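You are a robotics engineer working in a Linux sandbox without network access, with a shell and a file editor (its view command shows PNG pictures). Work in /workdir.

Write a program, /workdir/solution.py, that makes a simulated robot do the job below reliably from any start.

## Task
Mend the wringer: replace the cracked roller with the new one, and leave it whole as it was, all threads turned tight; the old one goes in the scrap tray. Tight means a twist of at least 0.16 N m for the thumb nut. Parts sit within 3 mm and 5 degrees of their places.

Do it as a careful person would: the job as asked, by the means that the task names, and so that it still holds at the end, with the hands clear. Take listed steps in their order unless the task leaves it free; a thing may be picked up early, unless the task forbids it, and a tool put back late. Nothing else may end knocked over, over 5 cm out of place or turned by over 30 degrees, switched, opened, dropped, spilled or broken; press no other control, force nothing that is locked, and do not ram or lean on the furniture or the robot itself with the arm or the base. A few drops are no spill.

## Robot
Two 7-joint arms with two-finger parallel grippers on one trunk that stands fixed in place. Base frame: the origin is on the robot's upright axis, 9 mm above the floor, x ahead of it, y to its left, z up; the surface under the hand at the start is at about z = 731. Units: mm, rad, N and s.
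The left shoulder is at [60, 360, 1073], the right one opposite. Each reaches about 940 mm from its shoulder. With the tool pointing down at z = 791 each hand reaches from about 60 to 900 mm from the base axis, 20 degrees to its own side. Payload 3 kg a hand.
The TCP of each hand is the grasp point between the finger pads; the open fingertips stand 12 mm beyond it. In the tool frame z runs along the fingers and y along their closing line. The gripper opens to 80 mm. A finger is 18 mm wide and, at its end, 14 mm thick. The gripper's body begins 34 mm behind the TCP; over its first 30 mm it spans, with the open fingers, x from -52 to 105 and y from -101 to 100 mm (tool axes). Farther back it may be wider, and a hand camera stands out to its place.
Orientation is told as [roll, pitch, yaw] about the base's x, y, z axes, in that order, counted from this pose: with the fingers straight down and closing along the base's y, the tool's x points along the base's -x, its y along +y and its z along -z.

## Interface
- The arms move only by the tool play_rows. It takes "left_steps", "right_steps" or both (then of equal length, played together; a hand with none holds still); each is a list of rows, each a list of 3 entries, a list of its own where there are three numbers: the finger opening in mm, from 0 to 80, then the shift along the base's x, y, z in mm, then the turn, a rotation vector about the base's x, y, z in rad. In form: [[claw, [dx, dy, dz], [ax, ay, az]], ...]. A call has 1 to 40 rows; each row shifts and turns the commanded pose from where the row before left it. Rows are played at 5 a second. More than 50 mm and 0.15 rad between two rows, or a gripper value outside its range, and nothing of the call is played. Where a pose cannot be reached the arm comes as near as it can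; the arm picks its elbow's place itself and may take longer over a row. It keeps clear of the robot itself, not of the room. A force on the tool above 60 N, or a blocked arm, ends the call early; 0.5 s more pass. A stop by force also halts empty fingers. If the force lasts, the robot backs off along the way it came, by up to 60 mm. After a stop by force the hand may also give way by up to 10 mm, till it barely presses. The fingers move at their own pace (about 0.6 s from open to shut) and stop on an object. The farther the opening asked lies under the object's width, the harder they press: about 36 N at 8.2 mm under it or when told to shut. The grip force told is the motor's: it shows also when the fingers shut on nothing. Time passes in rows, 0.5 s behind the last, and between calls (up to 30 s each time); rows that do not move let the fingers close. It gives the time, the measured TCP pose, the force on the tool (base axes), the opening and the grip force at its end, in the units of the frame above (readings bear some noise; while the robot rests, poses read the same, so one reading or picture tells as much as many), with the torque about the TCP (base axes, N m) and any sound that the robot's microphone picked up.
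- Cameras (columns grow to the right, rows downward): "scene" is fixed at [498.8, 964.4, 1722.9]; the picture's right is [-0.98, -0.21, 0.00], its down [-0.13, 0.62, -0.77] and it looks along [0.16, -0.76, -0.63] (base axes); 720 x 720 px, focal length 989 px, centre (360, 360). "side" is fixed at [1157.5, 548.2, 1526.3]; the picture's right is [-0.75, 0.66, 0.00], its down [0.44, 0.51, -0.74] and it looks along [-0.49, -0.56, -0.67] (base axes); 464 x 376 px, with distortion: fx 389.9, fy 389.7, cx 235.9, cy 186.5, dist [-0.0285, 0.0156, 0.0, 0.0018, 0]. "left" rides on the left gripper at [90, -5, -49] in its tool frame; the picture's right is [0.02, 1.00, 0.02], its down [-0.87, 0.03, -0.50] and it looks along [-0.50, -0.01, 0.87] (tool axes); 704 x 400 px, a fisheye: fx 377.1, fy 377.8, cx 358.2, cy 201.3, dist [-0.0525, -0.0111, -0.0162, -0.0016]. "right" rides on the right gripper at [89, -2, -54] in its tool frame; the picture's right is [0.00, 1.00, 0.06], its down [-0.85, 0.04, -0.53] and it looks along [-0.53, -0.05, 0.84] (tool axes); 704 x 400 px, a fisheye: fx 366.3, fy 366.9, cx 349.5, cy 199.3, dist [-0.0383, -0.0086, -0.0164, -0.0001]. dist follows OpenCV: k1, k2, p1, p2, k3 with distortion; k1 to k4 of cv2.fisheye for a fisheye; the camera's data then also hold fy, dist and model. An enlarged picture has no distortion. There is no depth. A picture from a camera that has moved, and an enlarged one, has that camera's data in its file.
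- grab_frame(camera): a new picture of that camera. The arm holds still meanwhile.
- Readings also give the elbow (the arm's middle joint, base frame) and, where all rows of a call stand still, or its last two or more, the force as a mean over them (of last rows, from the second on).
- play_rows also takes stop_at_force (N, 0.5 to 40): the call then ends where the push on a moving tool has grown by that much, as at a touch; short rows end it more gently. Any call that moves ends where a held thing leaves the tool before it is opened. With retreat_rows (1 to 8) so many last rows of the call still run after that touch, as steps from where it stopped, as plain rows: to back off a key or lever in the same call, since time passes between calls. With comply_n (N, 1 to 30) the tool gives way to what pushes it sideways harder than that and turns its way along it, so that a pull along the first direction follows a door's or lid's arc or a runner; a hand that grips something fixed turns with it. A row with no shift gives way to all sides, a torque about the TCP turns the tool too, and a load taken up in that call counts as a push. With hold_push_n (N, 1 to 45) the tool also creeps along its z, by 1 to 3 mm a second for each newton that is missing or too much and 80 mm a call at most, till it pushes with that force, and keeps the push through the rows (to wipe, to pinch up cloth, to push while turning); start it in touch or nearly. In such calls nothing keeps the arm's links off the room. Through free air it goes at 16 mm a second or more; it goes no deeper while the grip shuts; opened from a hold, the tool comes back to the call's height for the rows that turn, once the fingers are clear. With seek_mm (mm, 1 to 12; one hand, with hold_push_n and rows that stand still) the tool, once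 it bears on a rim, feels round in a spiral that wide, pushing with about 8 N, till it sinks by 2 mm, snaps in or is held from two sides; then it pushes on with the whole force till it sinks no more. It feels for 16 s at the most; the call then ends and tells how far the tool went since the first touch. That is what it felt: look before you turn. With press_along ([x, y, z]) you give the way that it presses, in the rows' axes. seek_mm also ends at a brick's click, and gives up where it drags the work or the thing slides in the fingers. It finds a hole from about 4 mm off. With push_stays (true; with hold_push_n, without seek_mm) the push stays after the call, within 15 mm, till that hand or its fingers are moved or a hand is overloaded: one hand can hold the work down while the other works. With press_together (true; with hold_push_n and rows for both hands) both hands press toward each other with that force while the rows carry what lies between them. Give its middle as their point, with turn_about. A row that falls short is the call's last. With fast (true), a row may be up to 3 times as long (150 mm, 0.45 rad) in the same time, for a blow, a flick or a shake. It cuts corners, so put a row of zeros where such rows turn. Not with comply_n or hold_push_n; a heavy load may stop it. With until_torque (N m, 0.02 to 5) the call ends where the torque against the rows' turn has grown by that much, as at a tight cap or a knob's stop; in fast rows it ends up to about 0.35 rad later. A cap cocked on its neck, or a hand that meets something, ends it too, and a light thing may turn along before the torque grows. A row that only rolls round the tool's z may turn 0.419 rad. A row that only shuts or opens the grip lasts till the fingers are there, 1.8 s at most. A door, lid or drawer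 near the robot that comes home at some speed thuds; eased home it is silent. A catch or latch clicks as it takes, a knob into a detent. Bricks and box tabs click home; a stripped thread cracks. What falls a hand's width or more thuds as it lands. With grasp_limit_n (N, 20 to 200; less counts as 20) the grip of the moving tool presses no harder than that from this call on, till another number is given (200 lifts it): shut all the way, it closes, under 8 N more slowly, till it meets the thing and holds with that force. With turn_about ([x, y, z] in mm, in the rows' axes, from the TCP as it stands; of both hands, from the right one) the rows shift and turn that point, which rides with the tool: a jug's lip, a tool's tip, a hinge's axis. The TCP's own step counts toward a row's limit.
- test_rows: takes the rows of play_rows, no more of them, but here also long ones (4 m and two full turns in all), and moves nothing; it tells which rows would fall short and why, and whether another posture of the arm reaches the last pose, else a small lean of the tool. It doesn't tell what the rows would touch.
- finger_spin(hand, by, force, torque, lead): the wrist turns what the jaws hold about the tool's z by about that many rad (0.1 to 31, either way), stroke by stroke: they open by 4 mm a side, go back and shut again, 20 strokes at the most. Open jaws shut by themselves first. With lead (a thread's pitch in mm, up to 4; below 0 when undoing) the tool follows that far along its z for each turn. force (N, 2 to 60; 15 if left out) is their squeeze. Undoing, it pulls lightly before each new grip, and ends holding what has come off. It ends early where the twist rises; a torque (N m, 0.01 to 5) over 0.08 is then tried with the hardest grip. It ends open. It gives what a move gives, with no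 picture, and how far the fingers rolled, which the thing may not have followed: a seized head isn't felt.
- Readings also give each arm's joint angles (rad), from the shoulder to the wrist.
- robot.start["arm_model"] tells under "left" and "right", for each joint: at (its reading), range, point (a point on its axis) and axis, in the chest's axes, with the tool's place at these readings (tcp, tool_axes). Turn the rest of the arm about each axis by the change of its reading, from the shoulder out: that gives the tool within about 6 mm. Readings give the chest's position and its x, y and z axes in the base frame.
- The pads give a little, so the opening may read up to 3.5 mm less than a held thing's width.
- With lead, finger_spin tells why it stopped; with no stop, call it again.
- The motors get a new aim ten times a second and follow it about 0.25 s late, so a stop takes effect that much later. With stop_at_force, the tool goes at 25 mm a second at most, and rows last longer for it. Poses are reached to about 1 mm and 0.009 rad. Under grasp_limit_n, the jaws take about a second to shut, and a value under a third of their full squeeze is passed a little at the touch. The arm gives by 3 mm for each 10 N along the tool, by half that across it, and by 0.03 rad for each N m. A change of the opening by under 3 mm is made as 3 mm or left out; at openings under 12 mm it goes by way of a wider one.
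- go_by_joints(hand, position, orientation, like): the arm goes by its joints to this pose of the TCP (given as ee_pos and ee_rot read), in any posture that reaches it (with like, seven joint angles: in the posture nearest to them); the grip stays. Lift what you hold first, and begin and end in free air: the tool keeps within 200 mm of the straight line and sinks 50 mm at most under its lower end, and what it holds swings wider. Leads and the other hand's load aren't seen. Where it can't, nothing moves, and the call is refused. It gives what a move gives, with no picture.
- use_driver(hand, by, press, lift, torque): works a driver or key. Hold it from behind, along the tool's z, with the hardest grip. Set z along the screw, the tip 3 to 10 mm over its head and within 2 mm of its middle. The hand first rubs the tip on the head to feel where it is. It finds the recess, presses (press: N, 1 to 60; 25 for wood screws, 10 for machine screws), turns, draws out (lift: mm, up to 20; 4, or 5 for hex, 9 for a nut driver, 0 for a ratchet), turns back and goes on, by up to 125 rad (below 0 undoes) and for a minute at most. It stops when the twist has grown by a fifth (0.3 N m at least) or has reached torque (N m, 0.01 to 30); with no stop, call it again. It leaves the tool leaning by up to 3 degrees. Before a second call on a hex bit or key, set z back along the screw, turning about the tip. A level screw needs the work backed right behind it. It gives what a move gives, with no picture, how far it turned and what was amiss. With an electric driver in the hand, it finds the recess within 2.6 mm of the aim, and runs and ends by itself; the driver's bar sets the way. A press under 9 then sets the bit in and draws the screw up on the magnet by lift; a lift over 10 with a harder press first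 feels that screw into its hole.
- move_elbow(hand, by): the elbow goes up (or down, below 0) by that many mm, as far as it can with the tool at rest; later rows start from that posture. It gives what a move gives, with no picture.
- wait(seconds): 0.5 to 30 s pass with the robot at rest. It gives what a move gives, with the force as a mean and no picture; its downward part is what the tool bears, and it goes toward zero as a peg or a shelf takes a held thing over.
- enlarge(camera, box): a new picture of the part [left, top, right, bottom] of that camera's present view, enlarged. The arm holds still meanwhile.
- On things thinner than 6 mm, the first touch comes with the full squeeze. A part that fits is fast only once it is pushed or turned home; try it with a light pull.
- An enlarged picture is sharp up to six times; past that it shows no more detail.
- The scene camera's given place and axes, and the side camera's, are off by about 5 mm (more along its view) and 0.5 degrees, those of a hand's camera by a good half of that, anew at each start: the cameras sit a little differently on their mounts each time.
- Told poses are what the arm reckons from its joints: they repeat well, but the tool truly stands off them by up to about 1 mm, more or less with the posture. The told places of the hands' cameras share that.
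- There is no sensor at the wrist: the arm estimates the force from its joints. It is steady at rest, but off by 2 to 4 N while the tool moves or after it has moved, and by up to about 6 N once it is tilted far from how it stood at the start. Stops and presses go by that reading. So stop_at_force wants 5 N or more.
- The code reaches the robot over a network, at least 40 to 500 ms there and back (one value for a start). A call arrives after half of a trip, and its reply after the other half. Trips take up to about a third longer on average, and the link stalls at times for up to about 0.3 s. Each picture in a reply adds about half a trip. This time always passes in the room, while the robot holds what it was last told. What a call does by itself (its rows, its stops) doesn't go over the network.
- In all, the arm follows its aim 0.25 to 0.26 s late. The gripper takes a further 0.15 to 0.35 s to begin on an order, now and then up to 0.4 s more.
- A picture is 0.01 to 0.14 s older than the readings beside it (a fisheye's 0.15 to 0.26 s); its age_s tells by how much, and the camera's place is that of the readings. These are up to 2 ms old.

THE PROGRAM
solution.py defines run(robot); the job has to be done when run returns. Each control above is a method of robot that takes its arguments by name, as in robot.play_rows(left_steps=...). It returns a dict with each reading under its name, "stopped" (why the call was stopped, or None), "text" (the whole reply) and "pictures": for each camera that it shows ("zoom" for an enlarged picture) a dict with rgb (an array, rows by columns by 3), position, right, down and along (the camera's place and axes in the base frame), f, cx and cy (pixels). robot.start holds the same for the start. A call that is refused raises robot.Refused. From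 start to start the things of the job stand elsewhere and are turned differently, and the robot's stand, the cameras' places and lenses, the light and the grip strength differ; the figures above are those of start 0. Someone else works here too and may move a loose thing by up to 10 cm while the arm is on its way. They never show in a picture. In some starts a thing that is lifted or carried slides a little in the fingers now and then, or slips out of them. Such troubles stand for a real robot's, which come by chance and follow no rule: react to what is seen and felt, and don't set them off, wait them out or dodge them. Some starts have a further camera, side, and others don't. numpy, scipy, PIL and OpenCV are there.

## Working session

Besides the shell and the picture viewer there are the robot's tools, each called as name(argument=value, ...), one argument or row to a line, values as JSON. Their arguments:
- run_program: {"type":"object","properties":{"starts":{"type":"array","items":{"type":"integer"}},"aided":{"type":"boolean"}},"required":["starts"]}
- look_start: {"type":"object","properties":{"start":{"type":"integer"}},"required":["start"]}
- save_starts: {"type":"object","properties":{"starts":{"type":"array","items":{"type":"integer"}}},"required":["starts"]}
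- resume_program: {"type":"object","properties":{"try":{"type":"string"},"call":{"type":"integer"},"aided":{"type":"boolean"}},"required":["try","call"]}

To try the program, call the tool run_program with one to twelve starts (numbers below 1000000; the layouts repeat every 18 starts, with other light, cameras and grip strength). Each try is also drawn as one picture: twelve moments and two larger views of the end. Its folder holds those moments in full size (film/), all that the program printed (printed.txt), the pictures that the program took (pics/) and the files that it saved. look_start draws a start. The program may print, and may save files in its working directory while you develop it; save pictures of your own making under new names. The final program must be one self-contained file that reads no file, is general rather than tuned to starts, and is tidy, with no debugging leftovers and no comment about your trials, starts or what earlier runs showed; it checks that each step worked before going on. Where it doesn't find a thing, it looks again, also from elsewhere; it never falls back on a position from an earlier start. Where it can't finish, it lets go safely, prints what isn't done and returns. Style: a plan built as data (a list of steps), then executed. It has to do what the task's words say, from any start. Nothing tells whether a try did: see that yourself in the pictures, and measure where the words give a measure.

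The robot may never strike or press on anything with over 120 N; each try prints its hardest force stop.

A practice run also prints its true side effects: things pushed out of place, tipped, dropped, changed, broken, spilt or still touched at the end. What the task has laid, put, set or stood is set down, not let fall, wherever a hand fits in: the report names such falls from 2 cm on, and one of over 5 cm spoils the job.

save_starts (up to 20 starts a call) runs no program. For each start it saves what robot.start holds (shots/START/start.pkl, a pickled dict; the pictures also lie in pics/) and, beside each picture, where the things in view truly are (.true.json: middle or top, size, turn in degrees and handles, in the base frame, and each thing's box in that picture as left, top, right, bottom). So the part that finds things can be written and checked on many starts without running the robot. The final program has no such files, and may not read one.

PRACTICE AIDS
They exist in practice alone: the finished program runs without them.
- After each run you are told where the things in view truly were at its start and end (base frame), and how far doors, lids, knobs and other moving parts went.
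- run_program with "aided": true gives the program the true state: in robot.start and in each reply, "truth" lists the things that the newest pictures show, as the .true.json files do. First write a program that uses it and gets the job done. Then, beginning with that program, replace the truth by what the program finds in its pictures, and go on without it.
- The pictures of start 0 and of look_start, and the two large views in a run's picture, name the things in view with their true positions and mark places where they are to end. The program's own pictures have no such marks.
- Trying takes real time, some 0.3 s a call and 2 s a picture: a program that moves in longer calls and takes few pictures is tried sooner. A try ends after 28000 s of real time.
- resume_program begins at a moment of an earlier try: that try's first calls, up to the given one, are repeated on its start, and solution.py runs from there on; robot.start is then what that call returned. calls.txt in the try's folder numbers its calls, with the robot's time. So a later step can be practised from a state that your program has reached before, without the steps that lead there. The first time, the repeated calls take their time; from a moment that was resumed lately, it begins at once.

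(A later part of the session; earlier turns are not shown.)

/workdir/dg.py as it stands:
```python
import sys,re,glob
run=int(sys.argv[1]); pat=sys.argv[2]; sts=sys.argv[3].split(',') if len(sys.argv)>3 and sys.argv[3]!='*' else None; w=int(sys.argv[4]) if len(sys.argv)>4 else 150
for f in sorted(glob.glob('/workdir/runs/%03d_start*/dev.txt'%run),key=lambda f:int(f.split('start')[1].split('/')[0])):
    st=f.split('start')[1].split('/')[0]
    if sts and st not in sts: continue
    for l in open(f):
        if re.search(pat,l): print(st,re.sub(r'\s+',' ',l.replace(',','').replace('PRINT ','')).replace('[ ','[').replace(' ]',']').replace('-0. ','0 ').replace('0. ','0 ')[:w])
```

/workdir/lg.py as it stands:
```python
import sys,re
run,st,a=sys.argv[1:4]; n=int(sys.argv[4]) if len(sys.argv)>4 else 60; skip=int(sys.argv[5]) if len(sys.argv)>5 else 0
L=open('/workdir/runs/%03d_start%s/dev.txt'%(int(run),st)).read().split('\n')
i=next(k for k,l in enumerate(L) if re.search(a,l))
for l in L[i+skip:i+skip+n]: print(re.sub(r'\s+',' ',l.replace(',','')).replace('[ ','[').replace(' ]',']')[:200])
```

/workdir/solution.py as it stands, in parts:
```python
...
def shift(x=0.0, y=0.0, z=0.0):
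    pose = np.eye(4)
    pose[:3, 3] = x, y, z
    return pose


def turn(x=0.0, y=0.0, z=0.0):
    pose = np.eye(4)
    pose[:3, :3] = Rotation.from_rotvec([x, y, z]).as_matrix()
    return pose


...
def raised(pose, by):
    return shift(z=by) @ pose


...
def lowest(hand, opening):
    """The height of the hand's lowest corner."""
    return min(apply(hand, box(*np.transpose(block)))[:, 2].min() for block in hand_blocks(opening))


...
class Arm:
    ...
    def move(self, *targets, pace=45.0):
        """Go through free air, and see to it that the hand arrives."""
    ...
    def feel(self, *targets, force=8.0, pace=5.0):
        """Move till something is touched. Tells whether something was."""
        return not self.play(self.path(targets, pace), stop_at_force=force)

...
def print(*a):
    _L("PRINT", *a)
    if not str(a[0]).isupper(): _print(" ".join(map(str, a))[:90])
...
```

View /workdir/v/a.jpg

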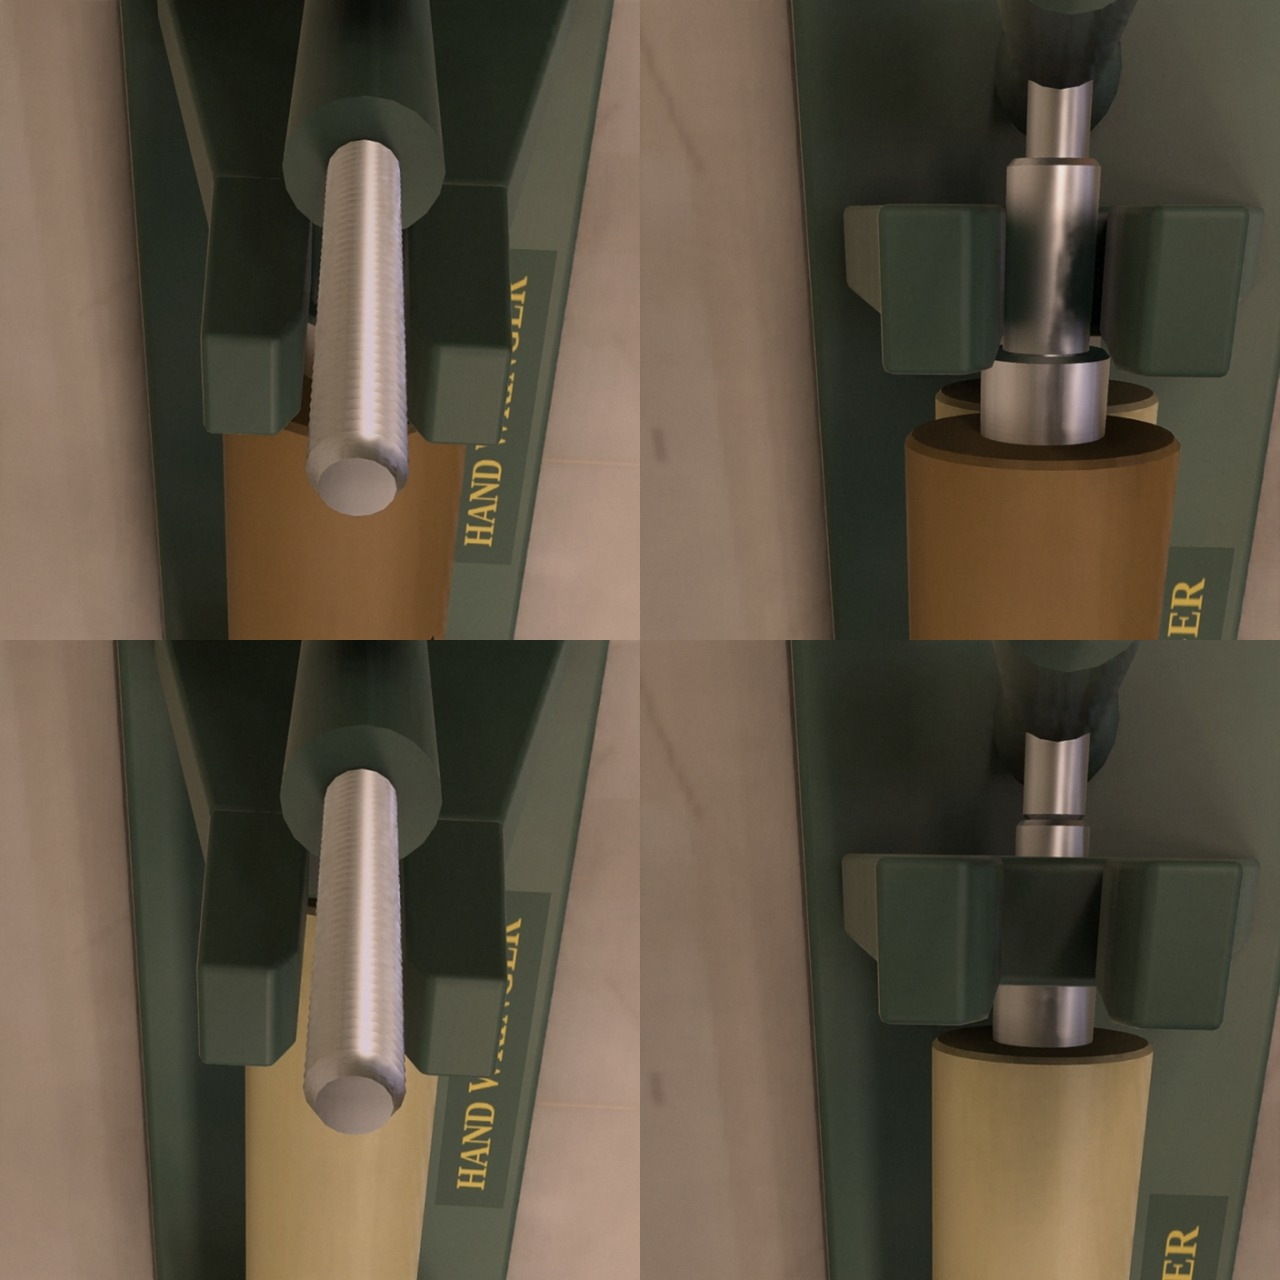

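```bash
cd /workdir && for s in 1 3; do python lg.py 12 $s 'STEP install new' 22 | grep -v "move\|jaws" | sed 's/stopped in.*/STOP/;s/tilt.*//' | cut -c1-140; done; python lg.py 12 8 'STEP install new' 8 | cut -c1-120 | grep -v FIT; python dg.py 12 'fit_lying right block q=0.[2-9]' 4 110 | head -3;  python dg.py 12 'FIT (9|1[0-9])[0-9] fit_lying left block' 11 110 | head -3
```

```text
STEP install new roller call 187 t 360.9
FIT 27 fit_lying new roller q=0.37 d=[-0.56 2.37 0.32] [-0. 0.04 -0.29] at [650.38 145.9 761.74] err [0.38 0.9 -2.26] 
FIT 28 fit_lying new roller q=0.47 d=[0.12 0.09 -1.04] [0. 0.43 0.04] at [650.48 145.99 760.69] err [0.48 0.99 -3.31] 
 c192 t372.4 r 8 feel [640.5 131.5 773.7] [-0.129 0.082 1.014] F [0.1 0.0 1.0] Tz -0.11 w 55.7 0.6 STOP
PRINT install new roller: the fingers met something over the new roller
 c195 t377.1 r 9 feel [639.8 131.3 813.6] [-0.129 0.082 1.014] F [0.7 -0.2 -0.5] Tz -0.17 w 69.8 0.2
FIT 29 fit_lying new roller q=0.54 d=[3.67 -0.19 -0.] [-0. 0. -0.03] at [648.41 142.95 760.69] err [-1.59 -2.05 -3.31] 
FIT 30 fit_lying new roller q=0.52 d=[-0.42 -0.01 0.65] [0.01 0.23 0.] at [648.62 143.31 761.34] err [-1.38 -1.69 -2.66] 
 c200 t390.8 r 8 feel [629.0 111.2 763.3] [0.002 0.082 -2.115] F [0.6 0.1 -0.8] Tz -0.11 w 55.7 0.0
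FIT 31 check_grip new roller q=0.64 d=[0. 0.28 0.04] [-0. -0. 0.02] at [648.38 143.46 761.38] err [-1.62 -1.54 -2.62] 
 c203 t394.6 r 5 feel [628.9 111.6 783.8] [0.0 0.08 -2.115] F [0.5 -0.3 -4.5] Tz -0.24 w 37.9 55.0
FIT 32 check_grip new roller q=0.31 d=[-0. 0. -0.08] [0. 0.07 -0.] at [776.22 -47.82 917.72] err [0.22 1.18 -2.28] 
 c208 t404.7 r 18 feel [776.9 -10.2 893.0] [-0.134 0.089 1.55] F [1.1 0.3 -3.1] Tz 0.11 w 37.9 54.6 STOP
FIT 33 check_grip new roller q=0.41 d=[0. -0. -0.09] [-0. -0.02 -0.] at [776.86 -47.74 891.26] err [-0.14 1.26 -2.74] 
STEP install new roller call 197 t 418.8
FIT 27 fit_lying new roller q=0.40 d=[-0.91 0.63 -0.01] [0. 0. -0.35] at [707.22 173.08 751.33] err [0.22 -0.92 -0.67] 
FIT 28 fit_lying new roller q=0.49 d=[0.49 0. 0.01] [0. -0.96 -0.07] at [707.24 172.59 751.34] err [0.24 -1.41 -0.66] 
 c205 t437.6 l 8 feel [706.3 208.4 759.2] [0.003 0.07 -1.548] F [-1.9 0.6 0.7] Tz 0.0 w 53.4 0.0 STOP
PRINT install new roller: the fingers met something over the new roller
 c208 t443.2 l 9 feel [706.1 208.5 798.8] [0.004 0.07 -1.549] F [-2.1 1.4 -1.2] Tz 0.02 w 67.3 0.1
FIT 29 fit_lying new roller q=0.50 d=[0.16 -0.02 -0.] [-0. -0. -0.01] at [707.23 172.43 751.34] err [0.23 -1.57 -0.66] 
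FIT 30 fit_lying new roller q=0.50 d=[-0.07 -0.01 0.21] [0. -0.04 -0.] at [707.21 172.51 751.55] err [0.21 -1.49 -0.45] 
 c213 t453.9 l 8 feel [706.7 208.7 759.1] [0.002 0.07 -1.548] F [-3.3 1.1 1.7] Tz -0.07 w 53.4 0.5 STOP
PRINT install new roller: the fingers met something over the new roller
 c216 t459.5 l 9 feel [706.0 208.8 798.4] [0.003 0.07 -1.548] F [-2.3 0.1 -2.0] Tz -0.14 w 67.3 0.1
FIT 31 fit_lying new roller q=0.48 d=[0.04 0.04 -0.] [0. 0. 0.01] at [707.25 172.47 751.55] err [0.25 -1.53 -0.45] 
FIT 32 fit_lying new roller q=0.47 d=[0.04 0.01 -0.14] [0. 0.04 0.01] at [707.26 172.43 751.41] err [0.26 -1.57 -0.59] 
STEP install new roller call 221 t 422.5
 c222 t425.7 r 6 move [399.9 -469.7 1083.2] [0.007 0.007 0.002] F [1.8 0.6 0.2] Tz 0.03 w 80.0 0.1
 c223 t430.3 l 17 move [667.6 245.8 811.1] [0.0 0.093 -1.618] F [0.0 0.5 -0.5] Tz -0.02 w 70.3 0.0
 c226 t435.0 l 2 move [665.2 200.7 800.5] [-0.003 0.086 -1.616] F [-0.3 0.7 -0.3] Tz 0.05 w 55.4 0.1
 c227 t437.3 l 8 feel [665.1 200.6 761.2] [-0.003 0.086 -1.616] F [-0.3 0.1 -0.2] Tz 0.07 w 55.4 0.1
 c228 t439.2 l 2 jaws [664.8 200.7 761.1] [0.0 0.084 -1.616] F [-0.6 0.0 0.1] Tz 0.03 w 38.4 66.0
4 FIT 57 fit_lying right block q=0.40 d=[20.56 7.57 0.] [0 0 -47.59] at [1212.04 -827.46 787.37] err [436.04 -87
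4 FIT 63 fit_lying right block q=0.31 d=[5.56 18.67 0.] [0 0 -35.12] at [1240.56 -826.33 787.37] err [464.56 -87
4 FIT 69 fit_lying right block q=0.28 d=[4.68 19.42 0.] [0 0 -35.35] at [1239.68 -825.58 787.37] err [463.68 -87
11 FIT 90 fit_lying left block q=0.03 d=[-0.26 1.25 0.] [0 0 -40.43] at [634.74 26.25 770.98] err [-10.26 93.25 0
11 FIT 91 fit_lying left block q=0.07 d=[1.02 -0.62 0.] [0 0 28.48] at [626.02 -145.62 770.98] err [-18.98 -78.62
11 FIT 92 fit_lying left block q=0.13 d=[5.52 2.47 0.] [0 0 -9.65] at [609.28 153.02 770.98] err [-3.72 -5.98 9.]
```

```bash
cd /workdir
cat > exp3.py <<'EOF'

def run(robot):
    arm = Arm(robot, "right"); arm.opening = 44
    P = shift(690, -640, 731.3)
    arm.move(arm.home, raised(P, 200) @ turn(z=1.57))
    out = []
    for pitch in (0, -0.4, -0.55, -0.7, -0.85, 0.8, 0.95, 1.1, 1.25, 1.4):
        R = turn(z=1.57) @ turn(y=pitch)
        try:
            arm.move(raised(P, 110) @ R)
            arm.feel(raised(P, 60) @ R, force=7, pace=3) or arm.feel(raised(P, 0) @ R, force=7, pace=1.5)
            out.append((pitch, round(arm.pose[2, 3] - 731.3, 1), round(-lowest(R, 44), 1)))
            arm.move(raised(P, 110) @ R)
        except Trouble as t:
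            out.append((pitch, str(t)))
    print(*out)
    r = robot.test_rows(right_steps=[[44, [0, 0, 10], [0, 0, 0]]]); print({k: v for k, v in r.items() if k != "pictures"})
    r = robot.test_rows(right_steps=[[44, [500, 0, 10], [0, 0, 0]]]); print({k: v for k, v in r.items() if k != "pictures"})
EOF
cat src/[a-d]_*.py exp3.py > solution.py
```

```text
(no output)
```

run_program(
  starts=[0],
  aided=true,
)

```text
start 0: the program ran to its end; ended at 143 s after 53 calls; force stops 0; side effects: none; picture: runs/013_start0/film.png
truly, at the start (base frame, mm): new roller middle [792.0, 205.0, 749.0], turned -101.0 degrees; bearing block middle [792.0, -29.0, 867.0], turned -96.0 degrees; bearing block middle [769.0, -252.0, 867.0], turned -96.0 degrees; pressure bar middle [780.0, -141.0, 897.0], turned -96.0 degrees; thumb nut middle [795.0, 1.0, 910.0], turned -96.0 degrees; thumb nut middle [765.0, -282.0, 910.0], turned -96.0 degrees; cracked roller middle [780.0, -141.0, 839.0], turned -96.0 degrees; scrap tray top [601.0, -423.0, 735.0], turned -106.0 degrees; scrap tray middle [601.0, -423.0, 745.0], turned -106.0 degrees; wringer crank middle [779.0, -158.0, 805.0], turned to -0.0 degrees (shut 0.0, open 360.0)
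truly, at the end (base frame, mm): new roller middle [792.0, 205.0, 749.0], turned -101.0 degrees; bearing block middle [792.0, -29.0, 867.0], turned -96.0 degrees; bearing block middle [769.0, -252.0, 867.0], turned -96.0 degrees; pressure bar middle [780.0, -141.0, 897.0], turned -96.0 degrees; thumb nut middle [795.0, 1.0, 910.0], turned -96.0 degrees; thumb nut middle [765.0, -282.0, 910.0], turned -96.0 degrees; cracked roller middle [780.0, -141.0, 839.0], turned -96.0 degrees; scrap tray top [601.0, -423.0, 735.0], turned -106.0 degrees; scrap tray middle [601.0, -423.0, 745.0], turned -106.0 degrees; washing soda packet middle [1074.0, -652.0, 817.0], turned -89.0 degrees
truly, parts that move: wringer crank turns from 0 (shut) to 360 (open) degrees: -0 at the start, -0 to -0 on the way, -0 at the end
.0, 1.0, 910.0], 'size': [28.0, 28.0, 12.0], 'yaw': -96.0, 'tilt': 0, 'foot_top_z': [904.0, 916.0]}, {'name': 'thumb nut', 'centre': [765.0, -282.0, 910.0], 'size': [28.0, 28.0, 12.0], 'yaw': -96.0, 'tilt': 0, 'foot_top_z': [904.0, 916.0]}, {'name': 'cracked roller', 'centre': [780.0, -141.0, 839.0], 'size': [249.0, 37.0, 37.0], 'yaw': -96.0, 'tilt': 0, 'foot_top_z': [820.0, 858.0]}, {'name': 'scrap tray', 'top': [601.0, -423.0, 735.0], 'size': [283.0, 86.0], 'yaw': -106.0}, {'name': 'scrap tray', 'centre': [601.0, -423.0, 745.0], 'size': [290.0, 94.0, 28.0], 'yaw': -106.0, 'tilt': 0, 'foot_top_z': [731.0, 759.0]}, {'name': 'washing soda packet', 'centre': [1074.0, -652.0, 817.0], 'size': [145.0, 73.0, 173.0], 'yaw': -89.0, 'tilt': 0, 'foot_top_z': [731.0, 904.0]}]}
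{'stopped': None, 'text': 'right hand would fall short: row 1 (row 1: the arm is stretched; short by 352.0 mm and 0.0 rad; no clear posture reaches the last pose from here)', 'right hand would fall short': 'row 1 (row 1: the arm is stretched; short by 352.0 mm and 0.0 rad; no clear posture reaches the last pose from here)', 'truth': [{'name': 'new roller', 'centre': [792.0, 205.0, 749.0], 'size': [249.0, 37.0, 37.0], 'yaw': -101.0, 'tilt': 15, 'foot_top_z': [726.0, 772.0]}, {'name': 'bearing block', 'centre': [792.0, -29.0, 867.0], 'size': [26.0, 26.0, 45.0], 'yaw': -96.0, 'tilt': 0, 'foot_top_z': [845.0, 890.0]}, {'name': 'bearing block', 'centre': [769.0, -252.0, 867.0], 'size': [26.0, 26.0, 45.0], 'yaw': -96.0, 'tilt': 0, 'foot_top_z': [845.0, 890.0]}, {'name': 'pressure bar', 'centre': [780.0, -141.0, 897.0], 'size': [318.0, 30.0, 14.0], 'yaw': -96.0, 'tilt': 0, 'foot_top_z': [890.0, 904.0]}, {'name': 'thumb nut', 'centre': [795.0, 1.0, 910.0], 'size': [28.0, 28.0, 12.0], 'yaw': -96.0, 'tilt': 0, 'foot_top_z': [904.0, 916.0]}, {'name': 'thumb nut', 'centre': [765.0, -282.0, 910.0], 'size': [28.0, 28.0, 12.0], 'yaw': -96.0, 'tilt': 0, 'foot_top_z': [904.0, 916.0]}, {'name': 'cracked roller', 'centre': [780.0, -141.0, 839.0], 'size': [249.0, 37.0, 37.0], 'yaw': -96.0, 'tilt': 0, 'foot_top_z': [820.0, 858.0]}, {'name': 'scrap tray', 'top': [601.0, -423.0, 735.0], 'size': [283.0, 86.0], 'yaw': -106.0}, {'name': 'scrap tray', 'centre': [601.0, -423.0, 745.0], 'size': [290.0, 94.0, 28.0], 'yaw': -106.0, 'tilt': 0, 'foot_top_z': [731.0, 759.0]}, {'name': 'washing soda packet', 'centre': [1074.0, -652.0, 817.0], 'size': [145.0, 73.0, 173.0], 'yaw': -89.0, 'tilt': 0, 'foot_top_z': [731.0, 904.0]}]}
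```

```bash
cd /workdir; head -c 600 runs/013_start0/printed.txt; echo; wc -l src/*.py; cat src/a_geometry.py; cat build.py
```

```text
(0, np.float64(12.4), np.float64(12.3)) (-0.4, np.float64(14.7), np.float64(14.8)) (-0.55, np.float64(15.0), np.float64(26.9)) (-0.7, np.float64(22.8), np.float64(42.9)) (-0.85, np.float64(39.3), np.float64(57.9)) (0.8, np.float64(15.2), np.float64(15.0)) (0.95, np.float64(15.5), np.float64(22.5)) (1.1, np.float64(25.7), np.float64(30.9)) (1.25, np.float64(35.4), np.float64(49.5)) (1.4, np.float64(43.7), np.float64(70.3))
{'stopped': None, 'text': 'every row is in reach', 'every row is in reach': '', 'truth': [{'name': 'new roller', 'centre': [792.0, 205.0, 749.0], 'size': [249.0, 37.0, 37.0],
  115 src/a_geometry.py
  271 src/b_vision.py
   80 src/c_parts.py
  188 src/d_arm.py
  128 src/e_things.py
  526 src/f_job.py
   55 src/z_dev.py
 1363 total
"""Mend the hand wringer: swap its cracked roller for the new one.

Every part is found by fitting its outline to pictures of the hand cameras, on the
bench before it is gripped and again in the fingers before it is fitted.
Lengths are in mm, angles in rad; poses are 4 x 4 matrices in the base frame.
"""
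import itertools

import cv2
import numpy as np
from scipy.optimize import least_squares
from scipy.spatial.transform import Rotation

HANDS = ("left", "right")
X, Y, UP = np.eye(3)


class Trouble(Exception):
    """A step cannot be finished."""


class Lost(Trouble):
    """The part is no longer in the fingers."""


# ---------------------------------------------------------------- poses

def shift(x=0.0, y=0.0, z=0.0):
    pose = np.eye(4)
    pose[:3, 3] = x, y, z
    return pose


def turn(x=0.0, y=0.0, z=0.0):
    pose = np.eye(4)
    pose[:3, :3] = Rotation.from_rotvec([x, y, z]).as_matrix()
    return pose


def from_angles(values):
    """The pose for x, y, z, roll, pitch and yaw."""
    return shift(*values[:3]) @ turn(z=values[5]) @ turn(y=values[4]) @ turn(x=values[3])


def inv(pose):
    return np.linalg.inv(pose)


def apply(pose, points):
    return np.asarray(points, float) @ pose[:3, :3].T + pose[:3, 3]


def place(pose):
    return pose[:3, 3].copy()


def heading(pose):
    return float(np.arctan2(pose[1, 0], pose[0, 0]))


def raised(pose, by):
    return shift(z=by) @ pose


def at_height(pose, z):
    return raised(pose, z - pose[2, 3])


def nudged(pose, step):
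    """The pose shifted by step[:3] and turned about its own origin by step[3:], in base axes."""
    out = turn(*step[3:]) @ pose
    out[:3, 3] = pose[:3, 3] + step[:3]
    return out


def gap(start, end):
    """The step that nudges start into end."""
    spin = Rotation.from_matrix(end[:3, :3] @ start[:3, :3].T).as_rotvec()
    return np.r_[end[:3, 3] - start[:3, 3], spin]


def wrap(angle):
    return (angle + np.pi) % (2 * np.pi) - np.pi


def norm(vectors):
    return np.linalg.norm(vectors, axis=-1)


def ring(radius, z, count=48):
    angles = np.arange(count) * 2 * np.pi / count
    return np.c_[radius * np.cos(angles), radius * np.sin(angles), np.full(count, float(z))]


def drum(radius, low, high, bevel):
    """Corners of a cylinder about z with bevelled rims."""
    return np.vstack([ring(radius - bevel, low), ring(radius, low + bevel),
                      ring(radius, high - bevel), ring(radius - bevel, high)])


def box(xs, ys, zs):
    return np.array(list(itertools.product(xs, ys, zs)), float)


def cloud(low, high, pitch=12.0):
    """Points that fill the box between two corners."""
    return box(*[np.linspace(a, b, int((b - a) / pitch) + 2) for a, b in zip(low, high)])


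def slab(length, width, low, high, corner, bevel):
    """Corners of a box with rounded upright edges and bevelled rims."""
    points = apply(turn(z=np.pi / 48), drum(corner, low, high, bevel))
    points[:, :2] += np.sign(points[:, :2]) * [length / 2 - corner, width / 2 - corner]
    return points

import glob,sys
src=''.join(open(f).read() for f in sorted(glob.glob('/workdir/src/[a-y]_*.py')))
if len(sys.argv)>1 and sys.argv[1]=='dev':
    src+=open('/workdir/src/z_dev.py').read()+'_STOP = %r\n'%(sys.argv[2] if len(sys.argv)>2 else None)
    if len(sys.argv)>3: src+=open(sys.argv[3]).read()
open('/workdir/solution.py','w').write(src); compile(src,'solution.py','exec'); print(len(src.split('\n')),'lines')
```

```bash
cd /workdir; cat src/b_vision.py
```

```text
# ---------------------------------------------------------------- pictures

COARSE = 2.5
CELL = 5.0
FLOOR_PLAN = np.moveaxis(np.mgrid[0:1250:CELL, -1100:1100:CELL, 0:1][..., 0], 0, 2)


def camera_pose(picture):
    axes = np.column_stack([picture["right"], picture["down"], picture["along"]])
    pose = shift(*picture["position"])
    pose[:3, :3] = Rotation.from_matrix(axes).as_matrix()
    return pose


def to_pixels(lens, points):
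    """Pixels of points that are given in the camera's axes."""
    side = np.maximum(norm(points[..., :2]), 1e-9)
    if lens.get("model") == "fisheye":
        angle = np.arctan2(side, points[..., 2])
        bent = angle * np.polyval([*lens["dist"][::-1], 1.0], np.minimum(angle, 1.2) ** 2)
    else:
        bent = side / np.maximum(points[..., 2], 0.02 * side)
        if "dist" in lens:
            bent = bent * np.polyval([lens["dist"][1], lens["dist"][0], 1.0], np.minimum(bent, 1.0) ** 2)
    focal = [lens["f"], lens.get("fy", lens["f"])]
    return points[..., :2] * (bent / side)[..., None] * focal + [lens["cx"], lens["cy"]]


def sample(image, pixels):
    """Values of an image at a table of pixels."""
    return cv2.remap(image, pixels.astype(np.float32), None, cv2.INTER_LINEAR, borderMode=cv2.BORDER_REPLICATE)


def ramp(values, zero, one):
    return np.clip((values - zero) / (one - zero), 0, 1).astype(np.float32)


def within(corners, pixels, margin=0.0):
    """Which pixels lie in the convex hull of the corners, grown by the margin."""
    hull = cv2.convexHull(corners.astype(np.float32))[:, 0].astype(float)
    sides = np.roll(hull, -1, 0) - hull
    outward = sides[:, ::-1] * [1, -1] / np.maximum(norm(sides), 1e-9)[:, None]
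    return (pixels @ outward.T - (hull * outward).sum(1)).max(-1) < margin


class View:
    """A picture with its camera. Its tones are log brightness, redness and yellowness, against the bench's."""

    def __init__(self, picture, correction=np.eye(4), screens=(), cast=None):
        self.lens = picture
        self.told = camera_pose(picture)
        self.pose = self.told @ correction
        self.screens = list(screens)
        smooth = cv2.GaussianBlur(np.asarray(picture["rgb"], np.float32), (0, 0), 1.0)
        red, green, blue = np.moveaxis(np.log(smooth + 10), 2, 0)
        tones = np.dstack([(red + green) / 2, 2 * (red - green), 1.5 * (green - blue)])
        usual = np.median(tones[::4, ::4], axis=(0, 1))
        self.cast = usual[1:] if cast is None else cast
        self.tones = tones - np.float32([usual[0], *self.cast])
        self.size = np.array(tones.shape[1::-1])

    def pixels(self, points):
        return to_pixels(self.lens, apply(inv(self.pose), points))

    def shows(self, pixels, margin=4):
        """Which pixels are in the picture and not behind a screen such as a finger."""
        seen = ((pixels > margin) & (pixels < self.size - 1 - margin)).all(-1)
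        for screen in self.screens:
            seen &= ~within(self.pixels(screen), pixels)
        return seen

    def from_above(self, measure, z):
        """A measure of the tones at each cell of the floor plan, on the level z; NaN where it is not seen."""
        pixels = self.pixels(FLOOR_PLAN + z * UP)
        return np.where(self.shows(pixels), sample(measure(self.tones), pixels), np.nan)


def footprint_match(plan, length, width, yaw):
    """At each cell: how well an oblong there is filled, and its surroundings are not."""
    cells = np.arange(-(length // CELL // 2) - 6, length // CELL // 2 + 7) * CELL
    local = apply(turn(z=-yaw), np.stack(np.meshgrid(cells, cells, [0], indexing="ij"), -1)[:, :, 0])
    outside = (np.abs(local[..., :2]) - [length / 2, width / 2]).max(-1)
    core, rim = outside < 0, (outside > 4) & (outside < 20)
    return cv2.filter2D(plan, -1, core / core.sum() - 0.7 * rim / rim.sum(), borderType=cv2.BORDER_CONSTANT)


def likely_places(views, layers, count=1):
    """Scores and level poses of the best places for a stack of oblongs (tint, level, length, width)."""
    plans = []
    for tint, z, *_ in layers:
        maps = np.array([view.from_above(tint, z) for view in views])
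        plans.append((np.nansum(maps, 0) / np.maximum(np.isfinite(maps).sum(0), 1)).astype(np.float32))
    yaws = np.arange(0, np.pi, 20 / layers[0][2])
    scores = np.array([np.mean([footprint_match(plan, *layer[2:], yaw) for plan, layer in zip(plans, layers)], 0)
                       for yaw in yaws])
    best, places = scores.max(0), []
    for _ in range(count):
        cell = np.unravel_index(best.argmax(), best.shape)
        places.append((best[cell], shift(*FLOOR_PLAN[cell]) @ turn(z=yaws[scores[:, cell[0], cell[1]].argmax()])))
        best[norm(FLOOR_PLAN - FLOOR_PLAN[cell]) < 20 + layers[0][2] / 4] = -1
    return places


class Shape:
    """Convex solids, the flat marks on them (loop and the way it faces) and a test of their colour."""

    def __init__(self, solids, marks, tint, tolerance=0.3):
        self.solids, self.marks, self.tint, self.tolerance = solids, marks, tint, tolerance
        self.low, self.high = np.vstack(solids).min(0), np.vstack(solids).max(0)

    def scaled(self, by):
        return Shape([s * by for s in self.solids], [(m * by, way) for m, way in self.marks], self.tint, self.tolerance)

    def likeness(self, view):
        return 0.2 + 0.8 * self.tint(view.tones)

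    def bulk(self, pose, margin=0.0):
        return apply(pose, cloud(self.low - margin, self.high + margin))

    def outline(self, view, pose, count):
        """Points on the visible edges, and beside each a point 1 mm farther out, in the shape's axes."""
        eye = inv(pose) @ view.pose
        hulls = [view.pixels(apply(pose, solid)) for solid in self.solids]
        marks = [m for m, way in self.marks if (place(eye) - m[0]) @ way > 0.15 * norm(place(eye) - m[0])]
        points, outward, weights = [np.zeros((0, 3))], [np.zeros((0, 2))], [np.zeros(0)]
        for number, corners in enumerate([*self.solids, *marks]):
            flat = view.pixels(apply(pose, corners)).astype(np.float32)
            loop = corners[cv2.convexHull(flat, returnPoints=False)[:, 0]]
            loop = np.vstack([loop, loop[:1]])
            along = np.r_[0, np.cumsum(norm(np.diff(loop, axis=0)))]
            stations = np.linspace(0, along[-1], int(np.clip(2 * along[-1], 60, 900)))
            dense = np.column_stack([np.interp(stations, along, loop[:, k]) for k in range(3)])
            pixels = view.pixels(apply(pose, dense))
            sides = np.diff(pixels, axis=0)
            keep = view.shows(pixels[:-1]) & (norm(sides) > 1e-6)
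            if number < len(hulls):
                for other in hulls[:number] + hulls[number + 1:]:
                    keep &= ~within(other, pixels[:-1], 1.0)
            points.append(dense[:-1][keep])
            outward.append(sides[keep][:, ::-1] * [1, -1] / norm(sides[keep])[:, None])
            weights.append(norm(sides[keep]))
        points, outward, weights = np.vstack(points), np.vstack(outward), np.cumsum(np.concatenate(weights))
        if len(points) < 12:
            return None
        chosen = np.searchsorted(weights, (np.arange(count) + 0.5) / count * weights[-1])
        return points[chosen], points[chosen] + outward[chosen] @ eye[:3, :2].T


def freedoms(shifts=(), turns=()):
    """The steps that a fit may take: shifts along some directions, turns about others."""
    return np.array([[*d, 0, 0, 0] for d in shifts] + [[0, 0, 0, *d] for d in turns], float)


def contrast(view, likeness, edge, pose, steps, slack):
    """For each step from the pose: how well the outline parts the shape's colour from another."""
    spins = Rotation.from_rotvec(steps[:, 3:]).as_matrix() @ pose[:3, :3]
    origins = (place(pose) + steps[:, :3])[:, None]
    reach = slack * (edge[1] - edge[0])
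    inner = view.pixels((edge[0] - reach) @ spins.transpose(0, 2, 1) + origins)
    outer = view.pixels((edge[0] + reach) @ spins.transpose(0, 2, 1) + origins)
    differs = ramp(norm(sample(view.tones, inner) - sample(view.tones, outer)), 0.04, 0.3)
    alike = sample(likeness, inner) * (1 - 0.5 * sample(likeness, outer))
    return (alike * differs * ((inner > 0) & (inner < view.size)).all(-1)).mean(1)


def lattice(counts):
    return np.array(list(itertools.product(*[range(-n, n + 1) for n in counts])), float)


def sensitivity(view, edge, pose, ways):
    """How far each outline point seems to move outward, in mm, for a unit step along each way."""
    pixels = view.pixels(apply(pose, edge[0]))
    normals = view.pixels(apply(pose, edge[1])) - pixels
    normals /= norm(normals)[:, None] ** 2
    return np.column_stack([((view.pixels(apply(nudged(pose, 1e-3 * way), edge[0])) - pixels) * normals).sum(1)
                            for way in ways]) * 1e3


def rough_poses(view, shape, pose, ways, count):
    """The best few poses, well apart, on a grid of steps of up to one along each way."""
    edge = shape.outline(view, pose, 80)
    if edge is None:
        return []
    moves = sensitivity(view, edge, pose, ways) / COARSE
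    counts = np.clip(np.ceil(1.6 * np.sqrt((moves ** 2).mean(0)) - 0.4), 0, 16).astype(int)
    grid = lattice(counts) / np.maximum(counts, 1)
    merit = contrast(view, shape.likeness(view), edge, pose, grid @ ways, COARSE) - 0.01 * norm(grid)
    poses = []
    while len(poses) < count and merit.max() > 0:
        best = grid[merit.argmax()]
        poses.append(nudged(pose, best @ ways))
        merit[(((grid - best) @ moves.T) ** 2).mean(1) < 1] = 0
    return poses


def narrow_down(view, shape, pose, ways, slacks):
    """Go on to the best pose of ever finer grids."""
    likeness = shape.likeness(view)
    edge = shape.outline(view, pose, 120)
    for slack in slacks if edge else ():
        moves = sensitivity(view, edge, pose, ways) / slack
        values, axes = np.linalg.eigh(moves.T @ moves / len(moves) / 0.5 ** 2 + 25 * np.eye(len(ways)))
        grid = lattice([4 if len(ways) < 4 else 2] * len(ways)) @ (axes / np.sqrt(values)).T
        merit = contrast(view, likeness, edge, pose, grid @ ways, slack) - 0.01 * norm(grid)
        pose = nudged(pose, grid[merit.argmax()] @ ways)
    return pose


def match_edges(view, shape, pose, slack):
    """Outline points, how many mm outside each the nearest sharp edge lies, and where there is one."""
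    edge = shape.outline(view, pose, 160)
    if edge is None:
        return None
    pixels = view.pixels(apply(pose, edge[0]))
    normals = view.pixels(apply(pose, edge[1])) - pixels
    per_mm = norm(normals)[:, None]
    normals /= per_mm
    reach = np.maximum(slack * per_mm, 2.5)
    offsets = np.arange(-np.ceil(reach.max()) - 14, np.ceil(reach.max()) + 15)
    across = pixels[:, None] + offsets[:, None] * normals[:, None]
    profile = np.mean([sample(view.tones, across + aside * normals[:, None, ::-1] * [1, -1])
                       for aside in (-4, -2, 0, 2, 4)], 0)
    slope = norm(profile[:, 2:] - profile[:, :-2])
    before, middle, after = slope[:, :-2], slope[:, 1:-1], slope[:, 2:]
    offsets = offsets[2:-2]
    grain = np.quantile(slope, 0.3, axis=1)[:, None]
    peaks = (middle >= before) & (middle > after) & (middle > 0.02 + 2.5 * grain) & (np.abs(offsets) <= reach)
    merit = peaks * np.sqrt(np.minimum(middle, 0.5)) * (1 - 0.5 * np.abs(offsets) / reach)
    best = np.arange(len(pixels)), merit.argmax(1)
    bend = np.maximum(2 * middle[best] - before[best] - after[best], 1e-6)
    found = offsets[best[1]] + np.clip((after[best] - before[best]) / (2 * bend), -0.5, 0.5)
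    return edge, found / per_mm[:, 0], peaks[best]


def refine(view, shape, pose, ways, slacks):
    """Draw the outline onto the edges. Gives the pose and the share of edges that bear out its least sure way."""
    probes = np.where(norm(ways[:, :3]) > 0, 0.05, 0.0005)
    for slack in slacks:
        matches = match_edges(view, shape, pose, slack)
        if matches is None:
            return pose, 0.0
        edge, misses, found = matches
        slopes = sensitivity(view, edge, pose, ways)
        step = np.zeros(len(ways))
        for _ in range(5):
            weighted = slopes.T * found / (1 + ((misses - slopes @ step) / (0.3 * slack)) ** 2)
            step = np.linalg.solve(weighted @ slopes + np.diag((0.01 / probes) ** 2), weighted @ misses)
        pose = nudged(pose, step @ ways)
    agree = found & (np.abs(misses - slopes @ step) < 0.8 * slack)
    moves = np.linalg.qr(slopes)[0][agree]
    return pose, np.linalg.eigvalsh(moves.T @ moves).min()


def fit(view, shape, pose, ways, spans):
    """The pose of the shape within the spans of the given one, and how sure that is, from 0 to 1."""
    fine = max(shape.tolerance, 1.6 * norm(place(pose) - place(view.pose)) / view.lens["f"])
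    spanned = ways * np.array(spans, float)[:, None]
    starts = [narrow_down(view, shape, rough, spanned, np.geomspace(COARSE, fine, 5)[1:])
              for rough in rough_poses(view, shape, pose, spanned, 4)]
    results = [(pose, 0.0)]
    for start in [refine(view, shape, pose, ways, [COARSE, 0.6 * COARSE])[0], *starts]:
        near, share = refine(view, shape, start, ways, fine * np.array([2.5, 2.0, 1.6]))
        edge = shape.outline(view, near, 120)
        if edge:
            parted, = contrast(view, shape.likeness(view), edge, near, np.zeros((1, 6)), 2 * fine)
            strayed = np.abs(gap(pose, near) @ np.linalg.pinv(spanned)).max()
            results.append((near, float(share * np.sqrt(parted) / (1 + (0.6 * strayed) ** 4))))
    return max(results, key=lambda result: result[1])
```

```bash
cd /workdir; cat src/c_parts.py
```

```text
# ---------------------------------------------------------------- the wringer's design
# Sizes at scale 1. The wringer's axes: x along the rollers, y toward the robot, z up from the bench.

STUD_X, STUD_TOP, POST_TOP = 152.0, 200.0, 150.0
BLOCK_X = 120.0
ROLLER_Z, BLOCK_Z, BAR_Z, NUT_Z = 115.5, 161.5, 177.0, 193.5
NUT_TOP = 4.5
THREAD_PITCH, THREAD_TURNS = 1.25, 6.5
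BASE_LENGTH, BASE_WIDTH, BASE_HEIGHT = 364.0, 108.0, 9.0
TRAY_LENGTH, TRAY_WIDTH, TRAY_HEIGHT, TRAY_WALL = 310.0, 100.0, 30.0, 4.0
ROUGH_SCALE, ROUGH_BENCH = 0.96, 738.0


def is_brass(tones):
    return np.maximum(ramp(tones[..., 2], 0.2, 0.7), 0.5 * ramp(tones[..., 0], 0.3, 0.6))


def is_dark_wood(tones):
    return ramp(tones[..., 1], 0.3, 0.65)


def is_light_wood(tones):
    return ramp(tones[..., 1] + tones[..., 2], 0.15, 0.45)


def is_white(tones):
    return ramp(tones[..., 0], 0.0, 0.3) * ramp(norm(tones[..., 1:]), 0.5, 0.25)


def is_red(tones):
    return ramp(tones[..., 1], 0.45, 0.8) * ramp(tones[..., 1] - tones[..., 2], 0.2, 0.5)


def is_green(tones):
    return ramp(tones[..., 1], -0.15, -0.35) * ramp(tones[..., 0], 0.0, -0.3)


def is_bench(tones):
    tones = cv2.medianBlur(tones, 5)
    return ramp(norm(tones[..., 1:]), 0.2, 0.1) * ramp(np.abs(tones[..., 0] + 0.1), 0.5, 0.4)


def nut_shape():
    """Its origin is the middle of the knurled head; a boss hangs below."""
    marks = [(ring(14.2, 4.5), UP), (ring(4.25, 4.5), UP), (ring(14.2, -4.5), -UP), (ring(4.25, -8.5), -UP)]
    return Shape([drum(15.05, -4.5, 4.5, 0.8), drum(8, -8.5, -4.5, 0.3)], marks, is_brass)


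def block_shape():
    """Its origin is the middle of the head; two cheeks and the web between them hang below."""
    cheeks = [slab(5, 28, -36, -8, 0.7, 0.45) + 11.5 * s * X for s in (-1, 1)]
    joints = [(box([13.8 * s], [-12, 12], [-8.3, -7.5]), s * X) for s in (-1, 1)]
    grooves = [(box([-9, 9], [14 * s], [-36, -8]), s * Y) for s in (-1, 1)]
    solids = [slab(28, 28, -8, 8, 1.8, 1.0), *cheeks, box([-8, 8], [-5.7, 5.7], [-40, -8])]
    return Shape(solids, joints + grooves, is_light_wood)


def bar_shape():
    holes = [(ring(5.0, 7.5 * s) + x * X, s * UP) for x in (-STUD_X, STUD_X) for s in (-1, 1)]
    return Shape([slab(340, 32, -7.5, 7.5, 8, 1.2)], holes, is_dark_wood)


def roller_shape(tint):
    drums = drum(19.9, -100, 100, 1.0), drum(9, -110.5, 110.5, 0.6), drum(6, -133, 133, 0.6)
    ends = [(apply(turn(y=np.pi / 2), ring(19.5, 99.7 * s)), s * X) for s in (-1, 1)]
    return Shape([apply(turn(y=np.pi / 2), d) for d in drums], ends, tint)


def tray_shape():
    return Shape([slab(TRAY_LENGTH, TRAY_WIDTH, 0, TRAY_HEIGHT, 8, 1.0)], [], is_red, tolerance=2.4)


def spot_wringer(views):
    """How well a green base under a wooden bar shows in the views, and its rough pose."""
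    sizes = ROUGH_SCALE * np.array([[BASE_HEIGHT, BASE_LENGTH, BASE_WIDTH], [BAR_Z, 340, 40]]) + ROUGH_BENCH * X
    (score, pose), = likely_places(views, [(is_green, *sizes[0]), (is_dark_wood, *sizes[1])])
    faces_away = pose[:3, 1] @ place(pose) > 0
    return score, raised(pose, ROUGH_BENCH) @ turn(z=np.pi * faces_away)
```

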